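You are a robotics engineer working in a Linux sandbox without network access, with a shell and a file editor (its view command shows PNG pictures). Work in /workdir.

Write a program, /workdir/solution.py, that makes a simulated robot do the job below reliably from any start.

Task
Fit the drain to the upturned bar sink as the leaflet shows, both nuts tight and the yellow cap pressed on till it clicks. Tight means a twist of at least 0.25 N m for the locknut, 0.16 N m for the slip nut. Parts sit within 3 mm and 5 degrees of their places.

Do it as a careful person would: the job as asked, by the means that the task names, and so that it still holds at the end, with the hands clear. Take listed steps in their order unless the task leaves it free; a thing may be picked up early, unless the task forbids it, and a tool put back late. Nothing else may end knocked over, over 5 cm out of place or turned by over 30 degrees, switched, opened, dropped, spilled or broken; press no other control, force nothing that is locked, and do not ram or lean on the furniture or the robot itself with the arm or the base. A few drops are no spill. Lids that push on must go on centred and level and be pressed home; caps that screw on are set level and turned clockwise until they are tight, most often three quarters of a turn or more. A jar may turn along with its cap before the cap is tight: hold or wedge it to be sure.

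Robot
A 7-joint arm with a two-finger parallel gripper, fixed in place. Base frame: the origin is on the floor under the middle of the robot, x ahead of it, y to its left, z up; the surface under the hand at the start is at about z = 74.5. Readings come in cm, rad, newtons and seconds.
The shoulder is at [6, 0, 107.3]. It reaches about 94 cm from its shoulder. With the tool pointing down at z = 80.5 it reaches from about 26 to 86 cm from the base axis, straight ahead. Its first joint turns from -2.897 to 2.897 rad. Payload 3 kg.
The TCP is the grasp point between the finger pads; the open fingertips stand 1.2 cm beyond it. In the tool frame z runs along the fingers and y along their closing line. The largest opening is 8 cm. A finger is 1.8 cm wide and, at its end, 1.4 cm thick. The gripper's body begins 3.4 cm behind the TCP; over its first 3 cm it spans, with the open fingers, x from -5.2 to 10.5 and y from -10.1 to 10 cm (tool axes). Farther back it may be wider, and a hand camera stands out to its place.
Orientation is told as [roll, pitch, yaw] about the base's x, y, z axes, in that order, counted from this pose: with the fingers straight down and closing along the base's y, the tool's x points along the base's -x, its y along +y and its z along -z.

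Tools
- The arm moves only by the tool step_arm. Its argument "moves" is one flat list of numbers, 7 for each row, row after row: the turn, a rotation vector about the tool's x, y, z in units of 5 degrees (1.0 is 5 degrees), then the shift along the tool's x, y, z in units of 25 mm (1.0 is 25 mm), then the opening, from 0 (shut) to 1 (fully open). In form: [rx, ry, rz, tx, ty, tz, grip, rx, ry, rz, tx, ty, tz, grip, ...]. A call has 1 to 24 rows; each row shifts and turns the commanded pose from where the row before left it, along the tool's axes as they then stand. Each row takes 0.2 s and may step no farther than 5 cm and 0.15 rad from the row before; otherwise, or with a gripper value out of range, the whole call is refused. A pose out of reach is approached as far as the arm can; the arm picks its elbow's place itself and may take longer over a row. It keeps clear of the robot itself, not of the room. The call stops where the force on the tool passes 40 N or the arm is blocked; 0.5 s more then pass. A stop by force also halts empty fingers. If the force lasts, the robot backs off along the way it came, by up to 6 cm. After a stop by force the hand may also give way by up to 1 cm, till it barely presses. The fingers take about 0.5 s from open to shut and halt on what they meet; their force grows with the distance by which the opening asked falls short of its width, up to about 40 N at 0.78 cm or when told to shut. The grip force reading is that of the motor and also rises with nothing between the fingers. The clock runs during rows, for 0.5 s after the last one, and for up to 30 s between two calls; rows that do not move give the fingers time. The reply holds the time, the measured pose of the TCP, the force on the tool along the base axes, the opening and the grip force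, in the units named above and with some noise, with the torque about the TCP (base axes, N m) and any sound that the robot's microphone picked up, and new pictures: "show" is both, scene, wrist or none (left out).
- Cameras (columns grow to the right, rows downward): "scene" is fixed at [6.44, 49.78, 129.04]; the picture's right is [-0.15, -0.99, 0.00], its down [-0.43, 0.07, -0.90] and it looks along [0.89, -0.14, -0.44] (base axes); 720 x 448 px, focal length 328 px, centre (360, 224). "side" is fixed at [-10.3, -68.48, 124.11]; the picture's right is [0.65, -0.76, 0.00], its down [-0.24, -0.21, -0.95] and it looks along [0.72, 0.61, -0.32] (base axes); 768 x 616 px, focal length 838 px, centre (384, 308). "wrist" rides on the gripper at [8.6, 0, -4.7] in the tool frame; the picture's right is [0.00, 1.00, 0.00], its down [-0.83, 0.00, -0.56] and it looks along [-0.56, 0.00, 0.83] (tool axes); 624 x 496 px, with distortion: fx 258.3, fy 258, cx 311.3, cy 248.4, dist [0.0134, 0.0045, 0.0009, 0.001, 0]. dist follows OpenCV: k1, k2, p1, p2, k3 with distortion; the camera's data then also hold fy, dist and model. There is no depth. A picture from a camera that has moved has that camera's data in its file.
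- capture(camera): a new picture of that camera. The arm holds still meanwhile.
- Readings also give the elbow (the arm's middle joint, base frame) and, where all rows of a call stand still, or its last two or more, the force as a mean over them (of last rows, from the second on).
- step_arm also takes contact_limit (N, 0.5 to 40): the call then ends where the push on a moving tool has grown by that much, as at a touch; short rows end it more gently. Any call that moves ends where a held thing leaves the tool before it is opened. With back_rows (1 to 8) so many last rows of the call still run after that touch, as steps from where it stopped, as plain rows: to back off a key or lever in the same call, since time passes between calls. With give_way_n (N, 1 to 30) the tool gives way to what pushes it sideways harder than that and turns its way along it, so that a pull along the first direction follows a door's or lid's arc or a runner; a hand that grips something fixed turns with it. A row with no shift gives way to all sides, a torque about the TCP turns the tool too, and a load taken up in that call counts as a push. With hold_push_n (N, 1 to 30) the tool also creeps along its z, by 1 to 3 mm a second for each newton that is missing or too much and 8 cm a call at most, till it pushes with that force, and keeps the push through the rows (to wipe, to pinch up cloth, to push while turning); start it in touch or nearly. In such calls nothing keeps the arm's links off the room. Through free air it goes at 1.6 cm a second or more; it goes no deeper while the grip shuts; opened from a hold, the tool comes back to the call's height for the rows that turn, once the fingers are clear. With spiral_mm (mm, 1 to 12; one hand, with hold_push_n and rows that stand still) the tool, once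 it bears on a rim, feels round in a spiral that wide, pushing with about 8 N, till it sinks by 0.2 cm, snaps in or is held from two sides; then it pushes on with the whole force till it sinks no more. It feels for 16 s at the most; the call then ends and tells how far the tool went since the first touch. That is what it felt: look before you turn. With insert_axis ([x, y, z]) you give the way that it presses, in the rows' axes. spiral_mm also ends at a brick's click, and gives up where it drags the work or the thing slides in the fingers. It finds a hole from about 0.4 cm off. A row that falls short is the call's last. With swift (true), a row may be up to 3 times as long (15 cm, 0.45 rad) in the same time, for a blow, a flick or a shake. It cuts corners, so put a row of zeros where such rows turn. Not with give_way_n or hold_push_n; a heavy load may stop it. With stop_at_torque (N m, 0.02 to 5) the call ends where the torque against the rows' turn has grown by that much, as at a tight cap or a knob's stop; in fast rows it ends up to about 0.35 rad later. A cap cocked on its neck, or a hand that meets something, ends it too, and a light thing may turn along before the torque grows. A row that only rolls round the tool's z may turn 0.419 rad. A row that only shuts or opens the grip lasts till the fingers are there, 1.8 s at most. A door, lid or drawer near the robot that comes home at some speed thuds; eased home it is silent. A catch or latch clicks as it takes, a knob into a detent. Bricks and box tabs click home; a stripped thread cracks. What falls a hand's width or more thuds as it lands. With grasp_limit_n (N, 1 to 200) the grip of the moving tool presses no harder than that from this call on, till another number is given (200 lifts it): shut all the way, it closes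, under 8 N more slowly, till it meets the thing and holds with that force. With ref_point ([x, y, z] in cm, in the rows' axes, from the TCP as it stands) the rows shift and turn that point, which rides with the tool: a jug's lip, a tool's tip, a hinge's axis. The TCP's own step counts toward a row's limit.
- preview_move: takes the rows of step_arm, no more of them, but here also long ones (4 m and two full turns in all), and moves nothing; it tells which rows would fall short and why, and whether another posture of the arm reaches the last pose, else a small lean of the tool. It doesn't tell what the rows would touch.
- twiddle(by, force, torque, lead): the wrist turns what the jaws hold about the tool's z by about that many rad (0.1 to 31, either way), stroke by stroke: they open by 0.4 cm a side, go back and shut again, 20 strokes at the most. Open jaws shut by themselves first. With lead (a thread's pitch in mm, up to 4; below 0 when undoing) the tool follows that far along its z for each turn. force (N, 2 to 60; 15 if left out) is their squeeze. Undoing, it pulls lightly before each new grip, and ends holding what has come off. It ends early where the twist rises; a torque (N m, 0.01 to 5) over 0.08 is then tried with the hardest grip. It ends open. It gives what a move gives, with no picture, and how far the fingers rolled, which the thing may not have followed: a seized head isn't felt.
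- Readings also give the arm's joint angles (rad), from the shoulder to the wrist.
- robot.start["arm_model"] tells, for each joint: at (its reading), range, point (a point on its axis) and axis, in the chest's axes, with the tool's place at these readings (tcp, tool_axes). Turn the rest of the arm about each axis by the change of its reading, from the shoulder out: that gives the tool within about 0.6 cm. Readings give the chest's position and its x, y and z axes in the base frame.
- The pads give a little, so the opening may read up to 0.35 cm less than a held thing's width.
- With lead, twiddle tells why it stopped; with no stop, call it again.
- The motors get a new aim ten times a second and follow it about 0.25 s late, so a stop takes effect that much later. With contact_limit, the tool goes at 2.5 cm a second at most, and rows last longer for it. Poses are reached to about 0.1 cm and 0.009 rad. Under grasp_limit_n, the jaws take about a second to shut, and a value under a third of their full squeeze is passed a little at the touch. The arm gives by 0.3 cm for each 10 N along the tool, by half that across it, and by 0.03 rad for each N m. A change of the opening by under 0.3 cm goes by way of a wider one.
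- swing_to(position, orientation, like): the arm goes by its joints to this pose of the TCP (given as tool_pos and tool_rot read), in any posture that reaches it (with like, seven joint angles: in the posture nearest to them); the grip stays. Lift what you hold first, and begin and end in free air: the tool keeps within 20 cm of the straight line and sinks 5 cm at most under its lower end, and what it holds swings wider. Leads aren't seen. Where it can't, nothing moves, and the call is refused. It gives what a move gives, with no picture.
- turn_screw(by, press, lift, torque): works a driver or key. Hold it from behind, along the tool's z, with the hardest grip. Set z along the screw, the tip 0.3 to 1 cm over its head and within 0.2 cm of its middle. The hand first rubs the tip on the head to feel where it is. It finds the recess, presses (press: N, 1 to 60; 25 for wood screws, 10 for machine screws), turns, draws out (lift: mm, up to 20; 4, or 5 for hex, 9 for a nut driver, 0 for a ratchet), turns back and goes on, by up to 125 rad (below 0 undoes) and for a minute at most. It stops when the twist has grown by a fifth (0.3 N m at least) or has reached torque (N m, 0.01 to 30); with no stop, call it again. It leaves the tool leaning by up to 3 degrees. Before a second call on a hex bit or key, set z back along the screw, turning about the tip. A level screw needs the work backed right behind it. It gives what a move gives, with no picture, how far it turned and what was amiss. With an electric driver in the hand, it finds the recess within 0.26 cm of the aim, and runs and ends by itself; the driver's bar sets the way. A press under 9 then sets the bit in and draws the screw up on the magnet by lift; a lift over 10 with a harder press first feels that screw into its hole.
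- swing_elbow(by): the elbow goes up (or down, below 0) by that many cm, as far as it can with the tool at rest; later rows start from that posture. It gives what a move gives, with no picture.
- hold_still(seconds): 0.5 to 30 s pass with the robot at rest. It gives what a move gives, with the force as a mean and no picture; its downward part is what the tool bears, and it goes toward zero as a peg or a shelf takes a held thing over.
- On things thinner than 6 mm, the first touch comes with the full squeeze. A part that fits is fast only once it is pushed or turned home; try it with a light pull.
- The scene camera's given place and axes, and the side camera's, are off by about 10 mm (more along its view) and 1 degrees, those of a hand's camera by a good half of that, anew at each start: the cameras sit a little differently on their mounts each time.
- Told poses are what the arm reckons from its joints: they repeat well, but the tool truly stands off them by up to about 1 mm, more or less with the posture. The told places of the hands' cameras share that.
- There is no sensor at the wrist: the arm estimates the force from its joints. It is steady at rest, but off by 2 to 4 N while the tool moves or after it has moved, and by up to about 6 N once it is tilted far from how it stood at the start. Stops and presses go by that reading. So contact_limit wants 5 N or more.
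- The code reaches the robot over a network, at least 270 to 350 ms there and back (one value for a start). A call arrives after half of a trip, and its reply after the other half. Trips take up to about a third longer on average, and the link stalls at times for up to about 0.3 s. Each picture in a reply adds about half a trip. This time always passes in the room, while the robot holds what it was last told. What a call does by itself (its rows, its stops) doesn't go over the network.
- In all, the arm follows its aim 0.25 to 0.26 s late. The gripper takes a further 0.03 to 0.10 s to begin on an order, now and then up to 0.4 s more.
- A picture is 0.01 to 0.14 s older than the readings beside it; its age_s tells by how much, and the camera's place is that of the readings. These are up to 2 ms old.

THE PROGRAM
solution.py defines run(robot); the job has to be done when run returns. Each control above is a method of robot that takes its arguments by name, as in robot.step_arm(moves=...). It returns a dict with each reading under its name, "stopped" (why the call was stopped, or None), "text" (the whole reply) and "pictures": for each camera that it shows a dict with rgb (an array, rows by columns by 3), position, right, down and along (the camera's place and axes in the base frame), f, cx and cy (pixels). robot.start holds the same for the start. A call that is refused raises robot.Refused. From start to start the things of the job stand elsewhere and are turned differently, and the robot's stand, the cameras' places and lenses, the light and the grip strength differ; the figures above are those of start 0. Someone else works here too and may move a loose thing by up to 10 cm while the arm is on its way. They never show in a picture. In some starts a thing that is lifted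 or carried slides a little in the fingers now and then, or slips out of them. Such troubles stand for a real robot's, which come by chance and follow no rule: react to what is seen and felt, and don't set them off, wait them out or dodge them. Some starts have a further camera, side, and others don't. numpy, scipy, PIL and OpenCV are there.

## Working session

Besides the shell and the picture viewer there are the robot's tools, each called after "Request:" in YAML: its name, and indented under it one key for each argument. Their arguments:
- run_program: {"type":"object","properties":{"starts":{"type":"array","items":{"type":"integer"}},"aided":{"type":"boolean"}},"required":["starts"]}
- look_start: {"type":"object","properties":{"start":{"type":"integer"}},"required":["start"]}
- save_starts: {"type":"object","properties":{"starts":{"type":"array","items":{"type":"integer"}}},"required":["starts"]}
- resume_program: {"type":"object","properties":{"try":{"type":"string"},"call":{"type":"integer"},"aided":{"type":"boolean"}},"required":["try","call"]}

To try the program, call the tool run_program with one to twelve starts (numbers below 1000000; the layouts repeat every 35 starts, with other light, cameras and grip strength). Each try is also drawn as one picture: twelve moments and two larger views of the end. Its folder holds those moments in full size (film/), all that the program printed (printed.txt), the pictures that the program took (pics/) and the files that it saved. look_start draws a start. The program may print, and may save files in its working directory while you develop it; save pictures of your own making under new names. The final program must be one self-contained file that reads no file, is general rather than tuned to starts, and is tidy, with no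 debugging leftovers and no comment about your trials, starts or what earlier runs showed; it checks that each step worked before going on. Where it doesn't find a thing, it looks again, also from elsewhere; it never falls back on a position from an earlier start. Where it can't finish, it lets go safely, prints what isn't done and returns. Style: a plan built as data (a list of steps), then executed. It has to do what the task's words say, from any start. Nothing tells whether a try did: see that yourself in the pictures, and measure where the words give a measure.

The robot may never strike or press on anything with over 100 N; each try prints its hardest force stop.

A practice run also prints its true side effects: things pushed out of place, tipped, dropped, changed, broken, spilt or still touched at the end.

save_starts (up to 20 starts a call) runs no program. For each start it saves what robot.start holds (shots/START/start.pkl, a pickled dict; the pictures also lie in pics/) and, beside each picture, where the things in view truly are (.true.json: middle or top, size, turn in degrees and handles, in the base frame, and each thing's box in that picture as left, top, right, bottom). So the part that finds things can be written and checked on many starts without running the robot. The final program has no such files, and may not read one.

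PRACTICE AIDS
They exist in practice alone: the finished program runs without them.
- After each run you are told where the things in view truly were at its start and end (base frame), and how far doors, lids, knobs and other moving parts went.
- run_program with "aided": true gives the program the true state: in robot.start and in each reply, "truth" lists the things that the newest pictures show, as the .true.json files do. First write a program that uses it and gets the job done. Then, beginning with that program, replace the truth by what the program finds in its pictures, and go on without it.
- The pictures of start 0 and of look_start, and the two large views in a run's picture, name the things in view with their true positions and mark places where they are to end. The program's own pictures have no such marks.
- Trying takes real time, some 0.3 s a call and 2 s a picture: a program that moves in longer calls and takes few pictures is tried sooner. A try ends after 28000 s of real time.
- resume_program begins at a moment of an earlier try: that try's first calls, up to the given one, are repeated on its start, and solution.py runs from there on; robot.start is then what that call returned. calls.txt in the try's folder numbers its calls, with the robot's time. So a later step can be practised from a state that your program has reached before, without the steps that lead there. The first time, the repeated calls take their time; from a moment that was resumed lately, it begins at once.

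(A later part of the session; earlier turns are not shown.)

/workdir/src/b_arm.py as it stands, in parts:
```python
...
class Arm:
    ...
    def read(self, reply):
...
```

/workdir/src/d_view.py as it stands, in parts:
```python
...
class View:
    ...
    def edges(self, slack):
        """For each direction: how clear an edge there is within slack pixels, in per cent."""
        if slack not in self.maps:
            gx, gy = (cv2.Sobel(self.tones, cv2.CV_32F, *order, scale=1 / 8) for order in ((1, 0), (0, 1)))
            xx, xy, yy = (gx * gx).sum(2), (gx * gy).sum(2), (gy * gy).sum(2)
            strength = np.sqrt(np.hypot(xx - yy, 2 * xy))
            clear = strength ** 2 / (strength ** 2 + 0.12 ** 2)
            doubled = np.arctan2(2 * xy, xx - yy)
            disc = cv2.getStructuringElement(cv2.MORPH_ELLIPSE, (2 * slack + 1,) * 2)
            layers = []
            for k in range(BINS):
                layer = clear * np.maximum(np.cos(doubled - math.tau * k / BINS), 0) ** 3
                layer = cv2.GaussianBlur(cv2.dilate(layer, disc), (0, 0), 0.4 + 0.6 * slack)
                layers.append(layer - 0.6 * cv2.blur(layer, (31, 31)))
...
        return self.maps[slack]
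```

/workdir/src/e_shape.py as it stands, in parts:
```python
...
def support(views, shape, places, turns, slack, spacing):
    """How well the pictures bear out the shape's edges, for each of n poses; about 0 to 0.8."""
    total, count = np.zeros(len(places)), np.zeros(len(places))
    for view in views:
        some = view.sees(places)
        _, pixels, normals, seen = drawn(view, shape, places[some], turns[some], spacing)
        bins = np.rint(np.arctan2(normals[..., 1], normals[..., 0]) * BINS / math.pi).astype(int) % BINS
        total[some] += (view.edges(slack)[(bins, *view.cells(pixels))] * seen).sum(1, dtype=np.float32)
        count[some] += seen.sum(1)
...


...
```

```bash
    """Finds the hand a clear way through the room, and drives it."""

    def __init__(self, arm):
        self.arm, self.chain = arm, arm.chain
        self.room = None

    def posture(self, tool):
        """Joint angles that reach the pose with the forearm clear of the room; or None."""
        q = self.chain.solve(tool, 0.15)
        return q if q is not None and self.room.gap(self.chain.links(q)) > 6.5 else None

    def body(self):
        """Points on the hand and on what it holds, in the tool's frame."""
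        points = hand_points(self.arm.width)
        return np.vstack([points, self.arm.hold(self.arm.held.hull)]) if self.arm.held else points

    def raised(self, pose, height):
        """The pose lifted to a height, and drawn in as far as it takes; with its joint angles."""
        for inward in (0, 2, 4, 7, 10):
            lifted = pose.at_height(max(height, pose.p[2]))
            lifted = lifted.shifted(inward * unit((self.chain.shoulder - pose.p) * [1, 1, 0]))
            q = self.chain.solve(lifted, 0.05)
            if q is not None:
                return lifted, q
        return None

    def sweep(self, a, qa, b, qb):
        """Poses and joint angles from a to b, evenly in the joints."""
        off_a, off_b = self.chain.forward(qa)[0].inverse @ a, self.chain.forward(qb)[0].inverse @ b
        twist = rotvec(off_a.R.T @ off_b.R)
        poses, postures, last = [a], [qa], None
        for share in np.linspace(0, 1, math.ceil(np.abs(qb - qa).sum() / 0.02) + 2):
            q = qa + share * (qb - qa)
            off = Pose(off_a.p + share * (off_b.p - off_a.p), off_a.R @ turn(share * twist))
            pose = self.chain.forward(q)[0] @ off
            if len(poses[-1].towards(pose)) > 1:
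                poses.append(last[0])
                postures.append(last[1])
            last = pose, q
        return poses + [b], postures + [qb]

    def route(self, goal):
        """The lowest clear way: up, across and down."""
        body, here, ways = self.body(), self.arm.pose, []
        enough = min(2.0, self.room.gap(here(body)) - 0.2, self.room.gap(goal(body)) - 0.2) if self.room else 0
        for height in (0, 88, 94, 100, 106, 112):
            start, end = self.raised(here, height), self.raised(goal, height)
            if start and end:
                across, postures = self.sweep(*start, *end)
                path = here.towards(start[0]) + across + [end[0]] + end[0].towards(goal)
                if not self.room:
                    return path
                fine = [pose for a, b in zip([here] + path, path) for pose in a.towards(b, 2.0, 0.1)]
                gap = min(self.room.gap(np.vstack([pose(body) for pose in fine])),
                          self.room.gap(np.vstack([self.chain.links(q) for q in postures])) - 4.5)
                if gap >= enough:
                    return path
                ways.append((gap, path))
        gap, path = max(ways, key=lambda way: way[0], default=(-1, None))
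        if gap < min(0.5, enough):
            raise Setback("there is no clear way for the hand")
        return path

    def travel(self, goal):
        for _ in range(3):
            self.arm.follow(self.route(goal), all_the_way=False)
            if norm(self.arm.pose.p - goal.p) < 0.6 and norm(rotvec(self.arm.pose.R.T @ goal.R)) < 0.04:
                return
            self.arm.read(self.arm.robot.swing_elbow(by=15))
        raise Setback("the arm fell short")


class Eye:
    """Takes the wrist camera to where it sees a place."""

    def __init__(self, pilot):
        self.pilot, self.arm = pilot, pilot.arm
        self.mount = self.arm.pose.inverse @ camera_pose(self.arm.robot.start["pictures"]["wrist"])
        self.trim = np.zeros(6)

    def shoot(self):
        picture = self.arm.robot.capture(camera="wrist")["pictures"]["wrist"]
        return View(picture, camera_pose(picture) @ self.mount.inverse, self.arm.width, self.trim, self.pilot.room)

    def vantage(self, target, distance, yaw, tilt, off):
        """The tool's pose that shows the target at off from the picture's middle, and the ray to it."""
        attitude = turn(Z * (self.arm.chain.bearing(target) + deg(yaw))) @ DOWN @ turn(Y * deg(tilt))
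        ray = attitude @ self.mount.R @ unit([*off, 1])
        return Pose(target - distance * ray - attitude @ self.mount.p, attitude), ray

    def usable(self, tool, target, but=None):
        room, eye = self.pilot.room, tool(self.mount.p)
        sight = np.linspace(target + 3.5 * unit(eye - target), eye, 14)
        return (room.gap(tool(hand_points(8))) > 2.5 and room.gap(sight, but) > 0.8
                and self.pilot.posture(tool) is not None)

    def look_at(self, target, distance, slant=deg(15), earlier=(), but=None):
        """A picture of the target, from about that slant and from elsewhere than the earlier views."""
        options = []
        for yaw, tilt, farther in grid(range(-105, 200, 30), (-15, 0, 17, 34, 50), (0, 0.3, 0.7)):
            for off in ((0, 0), (0.45, -0.1), (-0.45, -0.1), (0, -0.45), (0, 0.35)):
                tool, ray = self.vantage(target, distance * (1 + farther), yaw, tilt, off)
                apart = min([angle(ray, target - view.eye.p) for view in earlier] + [deg(35) + slant / 2])
                cost = (0.15 * norm(rotvec(self.arm.pose.R.T @ tool.R)) + abs(angle(ray, -Z) - slant)
                        + 0.4 * norm(off) + 1.2 * farther - 2.5 * apart)
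                options.append((cost, tool))
        for _, tool in sorted(options, key=lambda option: option[0]):
            if self.usable(tool, target, but):
                self.pilot.travel(tool)
                return self.shoot()
        raise Setback("the camera cannot be brought to see the place")
E
cat > src/i_scout.py <<'E'


CALIBRATION = ((24, 0, 0, (0.3, 0)), (14, 0, 34, (-0.4, 0)), (14, -90, 0, (0, 0.2)), (22, -90, 34, (0.4, -0.3)),
               (15, 0, -15, (0, 0)), (14, 90, 0, (0.3, -0.3)), (22, 90, 34, (-0.4, -0.3)),
               (20, 180, 0, (-0.3, 0.1)), (14, 180, 45, (0, 0)))      # distance, yaw, tilt, off
SURVEY = ((2, 28), (-15, 32), (-21, 12), (-21, -12), (-14, -32), (6, -29))
WIDER_SURVEY = ((18, -36), (19, -15), (18, 4), (0, 0), (8, 22), (-2, 42), (-26, 36), (-28, 0),
                (-26, -36), (-4, -44), (-4, -18))


class Scout:
    """Keeps track of where the sink and the parts are."""

    def __init__(self, eye):
        self.eye, self.pilot = eye, eye.pilot
        self.sink = None
        self.fitted = {}                 # part -> its pose on the drain, in the sink's frame

    @property
    def room(self):
        return self.pilot.room

    def find_sink(self):
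        """Look round from high up, then go all round the drain."""
        self.pilot.room = None
        chain = self.pilot.chain
        for reach, bearing in ((40, 25), (40, -15), (40, 65), (55, 5), (55, 45), (40, -55), (40, 100)):
            heading = turn(Z * deg(bearing))
            self.pilot.travel(Pose(chain.shoulder + heading @ [reach, 0, 11], heading @ DOWN))
            rough = spot_sink(self.eye.shoot())
            if rough and rough.quality > 0.6 and rough.evidence > 120:
                break
        else:
            raise Setback("the sink is not to be seen")
        self.settle_on(rough.pose)
        views, drain = [], self.sink(3 * Z)
        for vantage in CALIBRATION:
            tool = self.eye.vantage(drain, *vantage)[0]
            if self.eye.usable(tool, drain + Z):
                self.pilot.travel(tool)
                views.append(self.eye.shoot())
        found = calibrate(views, self.eye.trim, self.sink) if len(views) > 3 else None
        if not found or found.quality < 0.6:
            self.eye.trim[:] = 0
            raise Setback("the sink could not be measured")
        self.settle_on(found.pose)

    def settle_on(self, sink):
        self.sink = Pose(sink.p, align(sink.axis, Z) @ sink.R).at_height(SINK)
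        self.pilot.room = Room(self.sink.at_height(0))

    def sink_in(self, view):
        """The sink's pose as this picture has it, by its pads and label."""
        look = replace(BARE_SINK, shape=Shape(lines=MARKINGS.lines, solids=((0, 2.6, 0, self.room.stack - SINK),)))
        if WASHER not in self.fitted:
            look = replace(look, shape=Shape(BARE_DRAIN.rims[:2], BARE_DRAIN.walls[:1], MARKINGS.lines, BARE_DRAIN.solids))
        spread = (0.3, 0.3, 0.1, 0.001, 0.001, 0.03)
        found = fit([view], look, self.sink, spread, (8, 5, 3, 2, 2))
        if found.quality < 0.6:
            rough = home_in([view], look, self.sink, (1.0, 1.0, 0.05, 0, 0, 0.06), (12, 8, 6, 4, 2, 1))
            found = best_of([found, fit([view], look, rough, spread)])
        if found.quality < 0.4:
            raise Setback("the sink is not where it was")
        self.sink = found.pose.at_height(SINK)
        return found.pose

    def survey(self, places, distance=32):
        views = []
        for place in places:
            try:
                views.append(self.eye.look_at(np.r_[place, self.room.ground(place)], distance, slant=0))
            except Setback as setback:
                print("Could not look at one place:", setback)
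        return views

    def in_jig(self, places):
        return self.room.jig(np.c_[places, np.zeros(len(places))])[:, :2]

    def everywhere(self):
        return self.in_jig(grid(np.arange(-34, 28, 0.6), np.arange(-50, 50, 0.6)))

    def find_parts(self):
        """Note where the parts lie; those not seen now are searched for when they are wanted."""
        views = self.survey(self.in_jig(SURVEY))
        for part in PARTS:
            for found in candidates(views, self.room, part, self.everywhere())[:1]:
                self.room.parts[part] = found.pose

    def inspect(self, part, guess):
        """The part's pose from two close views about the guess, or None if it is not there."""
        look, guesses, slant = part, [guess], deg(15)
        if self.room.on_axis(guess(part.middle)):
            heights = np.arange(SEATS[part].rest, SEATS[part].entry + 0.5, 1.2)
            guesses += [Pose(self.sink.at_height(z).p, guess.R) for z in heights]
            pillar = (0, 1.55 if TAILPIECE in self.fitted else 1.9, 0, self.room.stack - guess.p[2])
            if pillar[3] > part.height + 0.5:
                look = replace(part, shape=part.shape + Shape(solids=(pillar,)))
            slant = deg(45)
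        self.room.parts[part] = guess
        views = []
        for _ in range(2):
            views.append(self.eye.look_at(guess(part.middle), 15 + part.height / 2, slant, views, but=part))
            found = fit_widely(views, look, guesses)
            if fit(views[-1:], look, found.pose, (0.05,) * 3 + (0.02,) * 3).quality < 0.45:
                return None
            guesses = [guess, found.pose]
        if self.room.on_axis(found.pose(part.middle)):
            self.sink_in(views[-1])
        else:
            found = grounded(views, self.room, part, found)
            self.recheck_neighbours(views, part)
        self.room.parts[part] = found.pose
        return found.pose

    def recheck_neighbours(self, views, part):
        """Follow up other parts close by that have been moved."""
        here = self.room.parts[part].p
        for other, pose in list(self.room.parts.items()):
            if other is not part and norm(pose.p - here) < 14 and fit(views, other, pose).quality < 0.3:
                for found in candidates(views, self.room, other, self.around(pose.p))[:1]:
                    if found.quality > 0.55:
                        self.room.parts[other] = found.pose

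    @staticmethod
    def around(point):
        return point[:2] + grid(*[np.arange(-15, 15, 0.6)] * 2)

    def locate(self, part):
        """The part's pose: where it was last seen, or else near by, or else anywhere."""
        last = self.room.parts.get(part)
        pose = self.inspect(part, last) if last else None
        rounds = [(self.in_jig(SURVEY), 32, self.everywhere()), (self.in_jig(WIDER_SURVEY), 30, self.everywhere())]
        if last:
            aside = self.in_jig(np.array([[0, 6], [0, -6]])) - self.room.jig.p[:2]
            rounds.insert(0, (last.p[:2] + aside, 28, self.around(last.p)))
        for places, distance, spots in rounds:
            if pose:
                break
            self.room.parts.pop(part, None)
            for found in candidates(self.survey(places, distance), self.room, part, spots)[:3]:
                pose = pose or self.inspect(part, found.pose)
        pose = pose or self.inspect(part, self.sink.at_height(SEATS[part].rest))
        if not pose:
            self.room.parts.pop(part, None)
            raise Failure(f"the {part.name} is nowhere to be seen")
        return pose
E
cat > src/j_hand.py <<'E'


# ---------------------------------------------------------------- taking and laying down

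WALL = 2.62                              # from the gasket's middle to that of its wall
SLANTS = (0, 12, -12, 24, -24, 36, 48, -36, 60, -48, 72, 84, -60, -72, -84, *range(96, 265, 12))


@dataclass(frozen=True)
class Grasp:
    """A part between the fingers: its pose in the tool's frame has its y along the closing line."""
    tool: Pose
    hold: Pose
    opening: float
    slant: float                         # of the tool against the part's axis, in degrees
    shallow: bool                        # the fingertips stand on what the part lies on


class Hand:
    """Chooses grasps, takes parts up and lays them down."""

    def __init__(self, eye):
        self.eye, self.pilot, self.arm = eye, eye.pilot, eye.arm

    @property
    def room(self):
        return self.pilot.room

    def grasp_at(self, part, pose, yaw, slant, side):
        """The deepest grasp from this direction, with its cost; or None."""
        pose = pose @ Pose(np.zeros(3), turn(Z * deg(yaw)))
        pinch = Pose(np.array([0, side, part.pinch]), DOWN @ turn(Y * deg(slant)))
        thin = part.height < 0.5
        for spare in (1.0,) if side else (2.2, 1.2):
            opening = min(8.0, part.width + spare)
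            fingers = np.vstack([*finger_points(opening), *finger_points(part.width)])
            for depth in np.arange(part.depth, -0.16, -0.08):
                grip = pinch.back(TIP - depth)
                tool = pose @ grip
                if self.room.gap(tool(fingers), part) > (-0.06 if thin else 0.1):
                    break
            else:
                continue
            beside = min(1.0, self.room.gap(tool.back(1.0)(fingers), part))
            above = min(self.room.gap(tool.back(d)(hand_points(opening)), part) for d in (2.5, 5))
            body = min(1.5, above, self.room.gap(tool(HAND), part))
            if body > 0.5:
                cost = (4 * (part.depth - depth) - beside - body - 0.3 * spare
                        + 0.12 * norm(rotvec(self.arm.pose.R.T @ tool.R)))
                return cost, Grasp(tool, grip.inverse, opening, slant, thin and depth < 0.35)
        return None

    def tilt_left(self, part, slant):
        """How near to upright a part that is held at this slant can be laid on flat ground, in degrees."""
        hold = Pose(Z * part.pinch, DOWN @ turn(Y * deg(slant))).back(TIP - min(part.depth, 0.8)).inverse
        for tilt in sorted(range(-180, 180, 12), key=abs):
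            tool = Pose(np.zeros(3), turn(Y * deg(tilt)) @ hold.R.T)
            if tool.axis[2] < -0.1 and tool(HAND)[:, 2].min() > tool(hold(part.hull))[:, 2].min() + 0.6:
                return tilt
        return 180

    def choose(self, part, pose, slants=SLANTS):
        """The best grasp that the arm reaches, straight if it can be; or None."""
        sides = (-WALL, WALL) if part is GASKET else (0,)
        for slant in sorted(slants, key=lambda slant: abs(self.tilt_left(part, slant))):
            options = [self.grasp_at(part, pose, yaw, slant, side)
                       for yaw in range(0, 360, 60 if part.flats else 15) for side in sides
                       if (pose.R @ turn(Z * deg(yaw)) @ DOWN @ turn(Y * deg(slant)))[2, 2] < -0.3]
            for _, grasp in sorted(filter(None, options), key=lambda option: option[0]):
                if all(self.pilot.posture(grasp.tool.back(d)) is not None for d in (-0.5, 5)):
                    return grasp
        return None

    def take(self, part, grasp):
        """Go to the part, see that it is still there, grip it and lift it a little."""
        arm = self.arm
        self.pilot.travel(grasp.tool.back(5))
        arm.grip(grasp.opening, rest=1)
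        seen = fit([self.eye.shoot()], part, grasp.tool @ grasp.hold,
                   (0.2, 0.2, 0.04, 0.015, 0.015, 0.03), (8, 5, 3, 2, 2))
        if seen.quality < 0.4:
            raise Setback(f"the {part.name} is no longer where it was seen")
        goal = grasp.tool.shifted(seen.pose(part.middle) - (grasp.tool @ grasp.hold)(part.middle))
        hold = goal.inverse @ seen.pose
        arm.settle(goal.back(TIP + 0.4 - hold(part.hull)[:, 2].min()))
        self.descend(goal, grasp.shallow)
        hold = arm.pose.inverse @ seen.pose
        if part is GASKET and grasp.shallow:
            arm.nudge(0.05 * goal.axis)
            arm.grip(0.4, rest=3)
        else:
            arm.grip(0, part.force, rest=5)
        if not part.width - 0.35 < arm.width < part.width + 0.8:
            arm.grip(grasp.opening)
            raise Setback(f"the fingers missed the {part.name}")
        arm.held, arm.hold = part, Pose(hold.p * [1, 0, 1] + grasp.hold.p * Y, hold.R)
        del self.room.parts[part]

    def descend(self, goal, to_touch):
        """Creep down along the tool, to the goal or to the ground just under it."""
        for _ in range(3):
            touched = self.arm.feel(goal.back(-0.25 if to_touch else 0))
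            left = (goal.p - self.arm.pose.p) @ goal.axis
            if not touched or left < 0.2:
                return
        raise Setback("the fingers met something on their way down")

    def lift(self, height=4.0):
        self.arm.go(self.arm.pose.shifted(Z * 0.8), step=0.4)
        self.arm.go(self.arm.pose.shifted(Z * (height - 0.8)), step=1.6)

    def measure(self, view):
        """See how the part now sits in the fingers."""
        arm, part = self.arm, self.arm.held
        guess, spread = view.tool @ arm.hold, (0.2, 0.04, 0.12, 0.01, 0.03, 0.01)
        if part is GASKET:
            spread = (0.3, 0.15, 0.2, 0.1, 0.1, 0.01)
        found = fit([view], part, guess, spread, (8, 5, 3, 2, 2))
        if found.quality < 0.7:
            rough = home_in([view], part, guess, (0.4, 0.05, 0.4, spread[3], 0.15, 0), (10, 7, 5, 3, 2, 1))
            found = best_of([found, fit([view], part, rough, spread)])
        if found.quality < 0.35 or arm.width < part.width - 0.35:
            raise Setback(f"the {part.name} is not in the fingers as it should be")
        arm.hold = view.tool.inverse @ found.pose

    def holding_at(self, foot, tilt=0, margin=0.5):
        """Tool poses in reach that have the held part there, the least turn of the wrist first."""
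        poses = [Pose(foot, turn(Z * deg(yaw)) @ turn(Y * deg(tilt))) @ self.arm.hold.inverse for yaw in range(0, 360, 15)]
        for tool in sorted(poses, key=lambda tool: norm(rotvec(self.arm.pose.R.T @ tool.R))):
            if self.room.gap(tool(HAND)) > margin and all(self.pilot.posture(tool.shifted(Z * up)) is not None for up in (0, 5)):
                yield tool

    def free_spots(self, part):
        """Level places near the jig with room round them, the nearest and easiest first."""
        spots = self.room.jig(grid(np.arange(-20, 11, 2.0), np.arange(-28, 29, 2.0), [0]))
        spots[:, 2] = self.room.ground(spots[:, :2])
        rim = self.room.ground(spots[:, None, :2] + circle(part.radius + 1.5, 0, 0.7)[0][:, :2])
        spots = spots[(rim == spots[:, 2:]).all(1) & (spots[:, 2] < PEG)]
        crowding = np.maximum(8 - self.room.gaps(spots + Z * 8), 0)
        for other, pose in self.room.parts.items():
            crowding += np.maximum(11 - np.linalg.norm(spots - pose(other.middle), axis=1), 0)
        reach = np.linalg.norm((spots - self.arm.chain.shoulder)[:, :2], axis=1)
        cost = (np.linalg.norm(spots - self.arm.pose.p, axis=1) + 8 * crowding
                + 3 * np.maximum(reach - 68, 0) + 3 * np.maximum(42 - reach, 0))
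        return spots[np.argsort(cost)]

    def lay_down(self):
        """Lay the held part on a free spot, as upright as the hand allows."""
        arm, part = self.arm, self.arm.held
        slant = math.degrees(math.atan2(arm.hold.axis[0], -arm.hold.axis[2]))
        first = self.tilt_left(part, slant)
        for tilt in (first, first + math.copysign(12, slant), first + math.copysign(24, slant)):
            lowest = (part.hull @ turn(Y * deg(tilt)).T)[:, 2].min()
            for spot in self.free_spots(part)[:12]:
                for tool in self.holding_at(spot - Z * lowest, tilt):
                    self.pilot.travel(tool.shifted(Z * 4))
                    self.measure(self.eye.shoot())
                    points = np.vstack([arm.hold(part.hull), *finger_points(arm.width)])
                    drop = arm.pose(points)[:, 2].min() - spot[2]
                    goal = arm.pose.shifted(-Z * drop)
                    arm.go(goal.shifted(Z * 0.6), step=1.5)
                    arm.feel(goal.shifted(-Z * 0.15))
                    return self.let_go()
        raise Failure(f"there is no place to lay the {part.name} down")

    def lean_gasket(self):
        """Shift the barely held gasket onto a step, where it leans and can be taken deeply."""
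        arm, room = self.arm, self.room
        middle = (arm.pose @ arm.hold).p
        steps = [(u + 3.9 * math.cos(a), v + 3.9 * math.sin(a), PEG + 0.15)
                 for u, v in PEGS[:1] for a in np.radians(np.arange(30, 211, 5))]
        steps += [(u, v, BOARD) for u in (-14.9, 14.9) for v in range(-28, 29, 2) if abs(v) > 17]
        steps += [(u, v, BOARD) for u in range(-10, 11, 2) for v in (-32.4, 32.4)]
        places = room.jig(np.array(steps))
        sideways = np.abs((places - middle) @ arm.pose.R[:, 1])
        cost = np.linalg.norm(places - middle, axis=1) + sideways / 4 - 3 * np.minimum(room.gaps(places + 5 * Z), 4)
        goal = arm.pose.shifted(places[cost.argmin()] - middle)
        arm.go(arm.pose.shifted(Z * 0.4), step=0.2)
        if norm(goal.p - arm.pose.p) < 4.5:
            arm.go(goal.at_height(arm.pose.p[2]), step=1.0)
            arm.go(goal.shifted(-Z * 0.25), step=0.25)
        else:
            self.lift(2.0)
            self.pilot.travel(goal.shifted(Z * 2.0))
            arm.feel(goal)
        self.let_go()

    def let_go(self, back=5.0):
        """Open the fingers, and draw them away."""
        arm, part = self.arm, self.arm.held
        self.room.parts[part] = arm.pose @ arm.hold
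        arm.grip(1.6 if part is GASKET else min(8.0, arm.width + 1.8), rest=3)
        arm.held = None
        arm.go(arm.pose.back(1.5), step=0.75)
        arm.go(arm.pose.back(back - 1.5), step=2.5)
        arm.grip(8.0, rest=0)
E
cat > src/k_job.py <<'E'


# ---------------------------------------------------------------- the job

class Job:
    """The steps of the leaflet.  Each checks its result, and raises Setback if it is amiss."""

    def __init__(self, robot):
        self.arm = Arm(robot)
        self.pilot = Pilot(self.arm)
        self.eye = Eye(self.pilot)
        self.scout = Scout(self.eye)
        self.hand = Hand(self.eye)
        self.clicks_before_cap = 0

    @property
    def room(self):
        return self.pilot.room

    def find_sink(self):
        self.scout.find_sink()

    def find_parts(self):
        self.scout.find_parts()

    def bring_near(self, part):
        """Lay a part where it can still be taken straight when the tailpiece stands on the drain."""
        pose, stack = self.room.parts.get(part), self.room.stack
        self.room.stack = SEATS[CAP].entry
        handy = pose and self.hand.choose(part, pose if pose.axis[2] > 0 else upended(part, pose), slants=(0,))
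        self.room.stack = stack
        if not handy:
            self.take(part, self.scout.locate(part))
            self.hand.lift()
            self.hand.lay_down()

    def take(self, part, pose):
        grasp = self.hand.choose(part, pose)
        if not grasp:
            raise Setback(f"the {part.name} lies where the hand cannot take it")
        self.hand.take(part, grasp)
        return grasp

    def is_seated(self, part, pose):
        seat = SEATS[part]
        return (norm((pose(part.middle) - self.scout.sink.p)[:2]) < seat.off
                and pose.p[2] < seat.rest + seat.play and angle(pose.axis, Z) < seat.tilt)

    def put_on(self, part):
        """Fetch the part, straighten it out on the way if need be, and set it on the drain."""
        self.scout.fitted.pop(part, None)
        for _ in range(6):
            pose = self.scout.locate(part)
            if self.is_seated(part, pose):
                return self.note_fitted(part, pose)
            grasp = self.take(part, pose)
            if part is GASKET and grasp.shallow and pose.p[2] < SINK - 1:
                self.hand.lean_gasket()
                continue
            self.hand.lift(4.0 + (self.room.stack - pose.p[2] if self.room.on_axis(pose.p) else 0))
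            self.hand.measure(self.eye.shoot())
            if grasp.slant:
                self.hand.lay_down()
            else:
                self.set_on(part)
        raise Setback(f"the {part.name} does not come to sit in its place")

    def note_fitted(self, part, pose):
        del self.room.parts[part]
        self.scout.fitted[part] = self.scout.sink.inverse @ pose
        self.room.stack = max(self.room.stack, pose.p[2] + part.height)

    def aim(self, view, part):
        """The point on the drain's axis, or on top of the part there, that the held part goes onto."""
        view.blank((view.tool @ self.arm.hold)(part.hull))
        sink, under = self.scout.sink_in(view), SEATS[part].on
        if not under:
            return sink(Z * (DRAIN - SINK))
        guess = sink @ self.scout.fitted[under]
        found = fit([view], under, guess, (0.1, 0.1, 0.03, 0.02, 0.02, 0.01), (6, 4, 3, 2, 2))
        if found.quality < 0.3:
            raise Undone(under)
        return found.pose(Z * under.height)

    def set_on(self, part):
        """Line the held part up over the drain, lower it till it sits and let it go."""
        arm, seat = self.arm, SEATS[part]
        self.clicks_before_cap = arm.clicks
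        hover = next(self.hand.holding_at(self.scout.sink.at_height(seat.entry + 3).p), None)
        if not hover:
            raise Setback("the hand cannot get over the drain")
        self.pilot.travel(hover)
        for _ in range(4):
            view = self.eye.shoot()
            self.hand.measure(view)
            target, held = self.aim(view, part), view.tool @ arm.hold
            nominal = seat.entry if seat.on else DRAIN
            level = Pose(np.r_[target[:2], nominal], align(held.axis, Z) @ held.R) @ arm.hold.inverse
            if norm(level.p + 3 * Z - view.tool.p) > 0.6 or angle(held.axis, Z) > deg(4):
                arm.settle(level.shifted(3 * Z))
                continue
            arm.settle(level.shifted(Z * 0.7))
            for _ in range(3):
                arm.feel(level.shifted(Z * (seat.let_go - seat.entry - (0 if part is SLIP_NUT else 0.4))))
                if (arm.pose @ arm.hold).p[2] < seat.let_go + seat.play:
                    self.hand.let_go(back=max(5.0, seat.entry + 4 - arm.pose.p[2]))
                    self.room.parts[part] = Pose(np.r_[target[:2], seat.rest], (level @ arm.hold).R)
                    return
            arm.go(level.shifted(3 * Z), step=1.0)
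        raise Setback(f"the {part.name} does not go on")

    def over_drain(self, height, attitudes):
        """Bring the open hand over the drain, in the first of the attitudes that it can take there."""
        for attitude in sorted(attitudes, key=lambda attitude: norm(rotvec(self.arm.pose.R.T @ attitude))):
            tool = Pose(self.scout.sink.at_height(height).p, attitude)
            if all(self.pilot.posture(tool.shifted(Z * up)) is not None for up in (0, 5)):
                self.pilot.travel(tool.at_height(self.room.stack + 4))
                return Pose(self.scout.sink_in(self.eye.shoot()).at_height(height).p, attitude)
        raise Setback("the hand cannot get over the drain")

    def look_again(self, part):
        """The pose of a part that was put on."""
        guess = self.scout.sink @ self.scout.fitted.pop(part)
        pose = self.scout.inspect(part, guess)
        if not pose or not self.is_seated(part, pose):
            raise Undone(part)
        self.note_fitted(part, pose)
        return pose

    def push_down(self, part):
        """Push a ring that hangs on the thread down to its seat, with the tips of the open fingers."""
        pose = self.scout.sink @ self.scout.fitted[part]
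        for _ in range(4):
            if pose.p[2] < SEATS[part].rest + 0.2 and angle(pose.axis, Z) < deg(4):
                return
            high = math.atan2(pose.axis[1], pose.axis[0])
            tool = self.over_drain(SEATS[part].rest + part.height + TIP,
                                   [turn(Z * (high + deg(a))) @ DOWN for a in (90, -90)])
            self.arm.grip(5.05)
            self.arm.settle(tool.at_height(DRAIN + TIP))
            for _ in range(2):
                self.arm.feel(tool.back(-0.1))
            self.arm.go(self.arm.pose.shifted(Z * 0.5))
            self.arm.grip(8.0)
            self.arm.go(tool.at_height(DRAIN + 4))
            pose = self.look_again(part)
        raise Setback(f"the {part.name} does not go down")

    def tighten_locknut(self):
        """Turn it down by its flats until it resists, and see that it is down."""
        arm, pose = self.arm, self.scout.sink @ self.scout.fitted[LOCKNUT]
        home = SEATS[FRICTION_RING].rest + FRICTION_RING.height
        level = align(pose.axis, Z) @ pose.R
        tool = self.over_drain(pose.p[2] + 1.45, [level @ turn(Z * deg(a)) @ DOWN for a in range(0, 360, 60)])
        arm.settle(tool.at_height(DRAIN + TIP))
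        self.hand.descend(tool, to_touch=False)
        for _ in range(9):
            reply = arm.read(arm.robot.twiddle(by=math.tau, force=15, torque=0.55, lead=2.0))
            arm.opening = min(8.0, arm.width)
            if "rose to the torque" in reply["text"]:
                break
            arm.go(Pose(tool.at_height(max(arm.pose.p[2], home + 1.45)).p, align(arm.pose.axis, -Z) @ arm.pose.R))
        arm.grip(8.0)
        arm.go(arm.pose.at_height(DRAIN + 4), step=2.0)
        pose = self.look_again(LOCKNUT)
        if "rose to the torque" not in reply["text"] or pose.p[2] > home + 0.25:
            raise Setback("the locknut is not down and tight")

    def beside_slip_nut(self, heading):
        """The pose in which the fingers hold the slip nut from the side, pointing that way."""
        middle = self.scout.sink.at_height(SEATS[SLIP_NUT].rest + 0.55).p
        return Pose(middle, turn(Z * (heading + math.pi)) @ DOWN @ turn(Y * deg(65))).back(0.35)

    def stroke(self):
        """The longest clockwise arc of headings in which the hand can go round the slip nut."""
        ahead = self.arm.chain.bearing(self.scout.sink.p)
        for first, last in ((100, 25), (-25, -100), (85, 25), (-25, -85), (60, 10), (25, -25)):
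            poses = [self.beside_slip_nut(ahead + deg(a)) for a in np.linspace(first, last, 13)]
            if all(self.pilot.posture(pose) is not None and self.room.gap(pose(HAND)) > 0.6
                   for pose in [poses[0].back(7), *poses[::3]]):
                return poses
        raise Setback("the hand cannot get beside the slip nut")

    def twist(self):
        """The mean of some readings of the torque about the vertical."""
        return np.mean([self.arm.read(self.arm.robot.hold_still(seconds=0.5))["wrist_torque"][2] for _ in range(3)])

    def tighten_slip_nut(self):
        """Turn it from the side, stroke by stroke, until the pads slip on it with enough torque."""
        arm, poses, firm = self.arm, self.stroke(), 0
        self.pilot.travel(poses[0].back(7))
        arm.grip(6.6)
        if arm.follow(arm.pose.towards(poses[0], 0.5), contact_limit=9):
            raise Setback("the fingers met something beside the slip nut")
        for _ in range(36):
            arm.settle(poses[0], within=0.08)
            arm.grip(0, 20, rest=3)
            if abs(arm.width - SLIP_NUT.width) > 0.35:
                break
            arm.follow([pose.shifted(-Z * 0.04 * k / 12) for k, pose in enumerate(poses)][1:])
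            held = self.twist() if arm.reply["wrist_torque"][2] > 0.15 else 0
            arm.grip(6.6, rest=1)
            firm = firm + 1 if held > 0.35 and held - self.twist() > 0.25 else 0
            arm.follow(poses[::-1][1:])
            if firm == 2:
                break
        arm.grip(6.6)
        arm.go(arm.pose.back(7), step=2.0)
        arm.grip(8.0, rest=0)
        pose = self.look_again(SLIP_NUT)
        if firm < 2 or pose.p[2] > SEATS[SLIP_NUT].rest - 0.4:
            raise Setback("the slip nut is not down and tight")

    def press_cap(self):
        """Press on its middle with the shut fingertips until it clicks."""
        arm, top = self.arm, (self.scout.sink @ self.scout.fitted[CAP])(Z * CAP.height)
        if arm.clicks == self.clicks_before_cap:
            tool = self.over_drain(top[2] + TIP, [turn(Z * deg(a)) @ DOWN for a in range(0, 360, 30)])
            tool = Pose(top + Z * TIP, tool.R)
            arm.grip(0, 10)
            arm.settle(tool.back(0.7))
            arm.feel(tool.back(-0.3))
            for _ in range(12):
                if arm.clicks > self.clicks_before_cap or arm.reply["ft_force"][2] > 30:
                    break
                arm.nudge(-Z * 0.1, rest=1)
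            arm.go(tool.back(4), step=2.0)
            arm.grip(8.0)
            self.look_again(CAP)
        if arm.clicks == self.clicks_before_cap:
            raise Setback("the cap did not click")

    def stand_clear(self):
        bearing = self.arm.chain.bearing(self.arm.pose.p)
        heading = turn(Z * bearing)
        self.pilot.travel(Pose(self.arm.chain.shoulder + heading @ [42, 0, 8], heading @ DOWN))

    def recover(self):
        """After a setback: draw the hand out, and lay down what it still holds."""
        arm = self.arm
        if not self.room:
            return
        if arm.held and arm.width < arm.held.width - 0.35:
            lost = arm.pose @ arm.hold
            spot = lost.p[:2]
            rest = SEATS[arm.held].rest if self.room.on_axis(lost.p) else self.room.ground(spot)
            self.room.parts[arm.held] = Pose(np.r_[spot, rest], align(lost.axis, Z) @ lost.R)
            arm.held = None
        for _ in range(5):
            if self.room.gap(arm.pose(self.pilot.body())) > 2.0:
                break
            arm.go(arm.pose.shifted(Z * 2) if arm.held else arm.pose.back(2), step=1.0)
        if arm.held:
            self.hand.lay_down()
        arm.grip(8.0, rest=0)


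PLAN = [
    ("find the sink", Job.find_sink),
    ("find the parts", Job.find_parts),
    ("have the slip nut within reach", Job.bring_near, SLIP_NUT),
    ("have the cap within reach", Job.bring_near, CAP),
    ("put the rubber gasket on", Job.put_on, GASKET),
    ("have the gasket lie flat", Job.push_down, GASKET),
    ("put the friction ring on", Job.put_on, FRICTION_RING),
    ("have the friction ring lie flat", Job.push_down, FRICTION_RING),
    ("put the locknut on", Job.put_on, LOCKNUT),
    ("tighten the locknut", Job.tighten_locknut),
    ("put the flanged washer on", Job.put_on, WASHER),
    ("stand the tailpiece on", Job.put_on, TAILPIECE),
    ("put the slip nut on", Job.put_on, SLIP_NUT),
    ("tighten the slip nut", Job.tighten_slip_nut),
    ("put the cap on", Job.put_on, CAP),
    ("press the cap till it clicks", Job.press_cap),
    ("take the hand clear", Job.stand_clear),
]
TRIES = 8                                # for each step


def run(robot):
    job, step, setbacks = Job(robot), 0, [0] * len(PLAN)
    troubled = False
    try:
        while step < len(PLAN):
            title, action, *arguments = PLAN[step]
            try:
                if troubled:
                    job.recover()
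                troubled = False
                action(job, *arguments)
                print("Done:", title)
                step += 1
            except (Setback, robot.Refused) as setback:
                print(f"Setback ({title}): {setback}")
                troubled = True
                setbacks[step] += 1
                if setbacks[step] >= TRIES:
                    raise Failure(str(setback))
                if isinstance(setback, Undone):
                    step = [entry[1:] for entry in PLAN].index((Job.put_on, setback.part))
    except Failure as failure:
        print("Giving up:", failure)
        for ending in (job.recover, job.stand_clear):
            try:
                ending()
            except (Setback, Failure, robot.Refused) as setback:
                print("While letting go:", setback)
        print("Not done:", "; ".join(entry[0] for entry in PLAN[step:]))
E
python3 - <<'E'
def sub(f,a,b):
    s=open(f).read(); assert a in s,(f,a); open(f,'w').write(s.replace(a,b))
sub('/workdir/src/b_arm.py','def follow(self, path, rest=0, **options):','def follow(self, path, rest=0, all_the_way=True, **options):')
sub('/workdir/src/b_arm.py','''                raise Setback("the arm fell short")
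        return False''','''                if all_the_way:
                    raise Setback("the arm fell short")
                break
        return False''')
E
cat > dev/harness.py <<'E'

# ================= DEV HARNESS =================
import os, pickle, time, sys, traceback, builtins
OUT = open('out.txt', 'w', buffering=1)
DEV = dict(truth={}, calls=0, t=0, views=[], job=None, tag='')
def say(*a): builtins.print(f"[{DEV['calls']}]", *a, file=OUT)
def print(*a):
    say('##', *a)
    if not str(a[0]).startswith('Done'): builtins.print(*a)
def tru(part): return DEV['truth'].get(part.name.replace('yellow', 'test') if part.name != 'sink' else 'bar sink')
def r2(v): return np.round(np.asarray(v, float), 2).tolist()
def versus(part, pose):
    t = tru(part); s = f"{r2(pose(part.middle))} tilt {math.degrees(angle(pose.axis, Z)):.1f}"
    return s + (f" ERR {r2(pose(part.middle) - t['centre'])} truetilt {t['tilt']}" if t else '')
class Spy:
    def __init__(s, robot): s._r = robot; s.start = robot.start; s.Refused = robot.Refused
    def __getattr__(s, name):
        def call(**k):
            r = getattr(s._r, name)(**k); DEV['calls'] += 1
            for t in r.get('truth') or []: DEV['truth'][t['name']] = t
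            if name != 'capture':
                DEV['t'] = r['time']
                extra = [l[:110] for l in r['text'].split('\n') if l and not l.startswith(('time', 'tool_', 'ft_force', 'wrist_t', 'width', 'grasp_f', 'joint an', 'elbow', 'chest', 'joints allow', 'stops so far', 'mean force'))]
                extra = ['TOUCH' if 'changed by as much' in l else l for l in extra]
                if extra or 'grasp_limit_n' in k or name == 'hold_still':
                    say('  .', name[:5], r['tool_pos'], 'F', r['ft_force'], 'Tz', r['wrist_torque'][2], 'w', r['width'], *extra)
            return r
        return call
def wrap(cls, name, after=None, before=None):
    f = getattr(cls, name) if cls else globals()[name]
    def g(*a, **k):
        if before: before(*a, **k)
        r = f(*a, **k)
        if after: after(r, *a, **k)
        return r
    if cls: setattr(cls, name, g)
    else: globals()[name] = g
def keep(v, eye):
    job = DEV['job']; tag = '/'.join(f.name for f in traceback.extract_stack()[-7:-2] if f.name not in ('g', 'look_at', 'shoot'))
    pic = {k: x for k, x in v.picture.items() if k != 'rgb'}; pp = lambda p: p and (p.p, p.R)
    DEV['views'].append(dict(tag=tag, call=DEV['calls'], pic=pic, tool=pp(v.tool), width=eye.arm.width, png=cv2.imencode('.png', v.rgb[..., ::-1])[1], truth=list(DEV['truth'].values()), trim=eye.trim.copy(),
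        held=eye.arm.held and eye.arm.held.name, hold=pp(eye.arm.hold), sink=pp(job.scout.sink), jig=job.room and pp(job.room.jig), stack=job.room and job.room.stack,
        parts=job.room and {p.name: pp(x) for p, x in job.room.parts.items()}, fitted={p.name: pp(x) for p, x in job.scout.fitted.items()}))
wrap(Eye, 'shoot', keep)
wrap(Job, '__init__', lambda r, job, robot: DEV.update(job=job))
wrap(None, 'calibrate', lambda r, v, trim, g: say('calib', len(v), 'q %.2f' % r.quality, r2(r.pose.p), tru(BARE_SINK) and tru(BARE_SINK)['centre'], r2(trim)))
wrap(None, 'fit', lambda r, v, p, *a, **k: DEV.update(fit=r))
wrap(None, 'fit_widely', lambda r, v, p, *a, **k: DEV.update(wide=r))
wrap(None, 'candidates', lambda r, v, room, p, s: say('cands', p.name, *[f"| {f.quality:.2f}/{f.evidence:.0f} {versus(p, f.pose)}" for f in r[:2]]))
wrap(Scout, 'inspect', lambda r, s, p, g: say('inspect', p.name, 'q %.2f' % DEV['wide'].quality, versus(p, r) if r else 'NONE ' + versus(p, DEV['wide'].pose)))
wrap(Scout, 'sink_in', lambda r, s, v: say('sink q %.2f' % DEV['fit'].quality, r2(r.p), tru(BARE_SINK) and tru(BARE_SINK)['centre'][:2]))
wrap(Hand, 'take', before=lambda h, p, g: say('take', p.name, r2(g.tool.p), 'slant', g.slant, 'shallow', g.shallow, 'open', round(g.opening, 1), 'tooltilt %.0f' % math.degrees(angle(g.tool.axis, -Z))))
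wrap(Hand, 'descend', before=lambda h, g, to_touch: say('recheck q %.2f' % DEV['fit'].quality, r2(g.p)))
wrap(Hand, 'measure', lambda r, h, v: say('hold q %.2f' % DEV['fit'].quality, r2(h.arm.hold.p), r2(h.arm.hold.axis), versus(h.arm.held, v.tool @ h.arm.hold)))
wrap(Job, 'aim', lambda r, j, v, p: say('aim q %.2f' % DEV['fit'].quality, r2(r)))
wrap(Hand, 'let_go', before=lambda h, **k: say('let go', h.arm.held.name, 'foot', r2((h.arm.pose @ h.arm.hold).p)))
_run = run
def run(robot):
    t0 = time.process_time()
    try: _run(Spy(robot))
    except Exception: say('CRASH', traceback.format_exc()); builtins.print('CRASH')
    say('END sim %.0f s, cpu %.0f s, pics %d' % (DEV['t'], time.process_time() - t0, len(DEV['views'])))
    pickle.dump(DEV['views'], open('log.pkl', 'wb'))
E
cat > dev/build <<'E'
#!/bin/bash
# dev/build [final|extra files]: concatenate src into solution.py, with the harness unless "final"
cd /workdir; if [ "$1" = final ]; then cat src/*.py > solution.py; else cat src/*.py dev/harness.py "$@" > solution.py; fi; python3 -m py_compile solution.py && wc -l solution.py; rm -rf __pycache__
E
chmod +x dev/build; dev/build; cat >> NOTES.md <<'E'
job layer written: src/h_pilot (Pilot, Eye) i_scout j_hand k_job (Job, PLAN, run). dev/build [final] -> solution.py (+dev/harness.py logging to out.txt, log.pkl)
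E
cat > /tmp/t.py <<'E'
exec(open('/workdir/dev/vis.py').read())
for s in STARTS[:12]:
    L,T=load(s); trim0,S0=calib(s,L,T); trim=np.zeros(6)
    f=max(filter(None,(spot_sink(v) for v in views(L,'wide',trim))),key=lambda f:f.quality)
    g=Pose(f.pose.p,align(f.pose.axis,Z)@f.pose.R).at_height(SINK); t0=time.time()
    r=calibrate(views(L,'calib',trim),trim,g); print(s,'%.2f'%r.quality,(r.pose.p-S0.p).round(3),(trim-trim0).round(3),'%.1f'%(time.time()-t0))
E
python3 /tmp/t.py
```

```text
1678 solution.py
0 0.90 [-0. -0. -0.] [-0.001  0.     0.     0.     0.    -0.   ] 7.4
1 0.81 [-0. -0.  0.] [-0.  0. -0.  0.  0. -0.] 7.7
2 0.93 [-0. -0.  0.] [-0.001  0.001 -0.     0.     0.    -0.   ] 7.3
3 0.88 [-0. -0.  0.] [-0.001  0.    -0.     0.     0.     0.   ] 7.1
4 0.91 [ 0. -0.  0.] [ 0.001  0.001 -0.     0.    -0.    -0.   ] 7.4
5 0.89 [-0.    -0.     0.001] [ 0.001  0.001 -0.     0.    -0.    -0.   ] 7.2
6 0.83 [ 0.    -0.     0.001] [-0.     0.002 -0.     0.     0.     0.   ] 8.0
8 0.90 [-0. -0.  0.] [-0.     0.    -0.001  0.     0.     0.   ] 7.8
9 0.85 [ 0.  0. -0.] [-0.002  0.     0.     0.     0.    -0.   ] 7.9
12 0.87 [-0. -0.  0.] [ 0.001 -0.    -0.    -0.    -0.     0.   ] 7.9
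13 0.86 [-0.     0.    -0.001] [ 0.002 -0.002  0.001 -0.    -0.     0.   ] 7.7
14 0.85 [ 0.  0. -0.] [ 0.    -0.001  0.    -0.    -0.    -0.   ] 7.6
```

```bash
cd /workdir; wc -l src/* dev/harness.py; python3 - <<'E'
def sub(f,a,b):
    s=open(f).read(); assert a in s,(f,a); open(f,'w').write(s.replace(a,b))
sub('src/d_view.py',"self.maps[slack] = np.array(layers, np.float16)","self.maps[slack] = np.rint(100 * np.array(layers)).astype(np.int8)")
sub('src/d_view.py',"within slack pixels, 0 to 1.","within slack pixels, in per cent.")
sub('src/e_shape.py',"return total / (count + 3 / spacing)","return total / 100 / (count + 3 / spacing)")
E
dev/build
```

```text
  113 src/a_head.py
  153 src/b_arm.py
   71 src/c_room.py
   89 src/d_view.py
  140 src/e_shape.py
  101 src/f_parts.py
  182 src/g_find.py
  116 src/h_pilot.py
  146 src/i_scout.py
  196 src/j_hand.py
  308 src/k_job.py
   63 dev/harness.py
 1678 total
1678 solution.py
```

Request:
run_program:
  starts: [0,3]
  aided: true

```text
start 0: the program ran to its end; ended at 714 s after 306 calls; force stops 1, the hardest at 40 N; side effects: none; picture: runs/029_start0/film.png
truly, at the start (base frame, cm): rubber gasket middle [59.5, 12.0, 76.6], turned -90.0 degrees; friction ring middle [69.0, 12.0, 76.6], turned -90.0 degrees; flanged washer middle [67.6, -35.8, 76.3], turned 136.0 degrees; tailpiece middle [75.2, -37.3, 79.9], turned 100.0 degrees; locknut middle [46.9, 5.1, 75.0], turned -107.0 degrees; slip nut middle [50.3, -21.1, 75.4], turned -10.0 degrees; test cap middle [59.3, -37.2, 76.5], turned 70.0 degrees
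truly, at the end (base frame, cm): rubber gasket middle [67.0, -6.9, 86.6], turned -101.0 degrees; friction ring middle [67.0, -7.1, 86.9], turned -92.0 degrees; flanged washer middle [67.0, -7.0, 90.5], turned 137.0 degrees; tailpiece middle [67.0, -7.0, 94.4], turned 101.0 degrees; locknut middle [67.0, -7.0, 87.5], turned -117.0 degrees; slip nut middle [67.0, -7.0, 90.6], turned -11.0 degrees; test cap middle [59.3, -37.2, 76.5], turned 70.0 degrees; bar sink middle [67.0, -7.0, 82.9], turned -93.0 degrees; sink jig board middle [67.0, -7.0, 75.7], turned -90.0 degrees
Setback (put the rubber gasket on): the arm was stopped: stopped in row 1: the force on the tool passed its limit at 40 N (the readings are from after the stop); the commanded pose is now the measured one
Setback (put the locknut on): the locknut is not in the fingers as it should be
Setback (put the locknut on): the part slipped out of the fingers
Setback (tighten the slip nut): the hand cannot get beside the slip nut
Setback (tighten the slip nut): the hand cannot get beside the slip nut
Setback (tighten the slip nut): the hand cannot get beside the slip nut
Setback (tighten the slip nut): the hand cannot get beside the slip nut
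Setback (tighten the slip nut): the hand cannot get beside the slip nut
Setback (tighten the slip nut): the hand cannot get beside the slip nut
Setback (tighten the slip nut): the hand cannot get beside the slip nut
Setback (tighten the slip nut): the hand cannot get beside the slip nut
Giving up: the hand cannot get beside the slip nut
Not done: tighten the slip nut; put the cap on; press the cap till it clicks; take the hand clear

start 3: the program ran to its end; ended at 707 s after 314 calls; force stops 0; side effects: none; picture: runs/029_start3/film.png
truly, at the start (base frame, cm): rubber gasket middle [33.6, 57.6, 76.6], turned -45.0 degrees; friction ring middle [40.3, 64.3, 76.6], turned -45.0 degrees; flanged washer middle [64.1, 36.3, 76.3], turned 137.0 degrees; tailpiece middle [59.2, 19.6, 78.7], turned 25.0 degrees; locknut middle [28.9, 70.2, 76.2], turned 41.0 degrees; slip nut middle [81.4, 40.9, 76.2], turned 107.0 degrees; test cap middle [69.1, 27.9, 76.5], turned 93.0 degrees; bar sink middle [52.3, 49.5, 82.9], turned -45.0 degrees
truly, at the end (base frame, cm): rubber gasket middle [52.4, 49.5, 86.6], turned -47.0 degrees; friction ring middle [52.4, 49.5, 86.9], turned -49.0 degrees; flanged washer middle [52.3, 49.5, 90.5], turned 151.0 degrees; tailpiece middle [52.3, 49.5, 94.4], turned 27.0 degrees; locknut middle [52.3, 49.5, 87.5], turned 35.0 degrees; slip nut middle [52.3, 49.5, 90.6], turned 74.0 degrees; test cap middle [69.1, 27.9, 76.5], turned 93.0 degrees; bar sink middle [52.3, 49.5, 82.9], turned -48.0 degrees
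truly, parts that move: blue mailer right front ear turns from 90 (shut) to 0 (open) degrees: -0 at the start, -0 to -0 on the way, -0 at the end; blue mailer left front ear turns from 90 (shut) to 0 (open) degrees: -0 at the start, -0 to -0 on the way, -0 at the end
Setback (tighten the slip nut): the hand cannot get beside the slip nut
Setback (tighten the slip nut): the hand cannot get beside the slip nut
Setback (tighten the slip nut): the hand cannot get beside the slip nut
Setback (tighten the slip nut): the hand cannot get beside the slip nut
Setback (tighten the slip nut): the hand cannot get beside the slip nut
Setback (tighten the slip nut): the hand cannot get beside the slip nut
Setback (tighten the slip nut): the hand cannot get beside the slip nut
Setback (tighten the slip nut): the hand cannot get beside the slip nut
Giving up: the hand cannot get beside the slip nut
Not done: tighten the slip nut; put the cap on; press the cap till it clicks; take the hand clear
```

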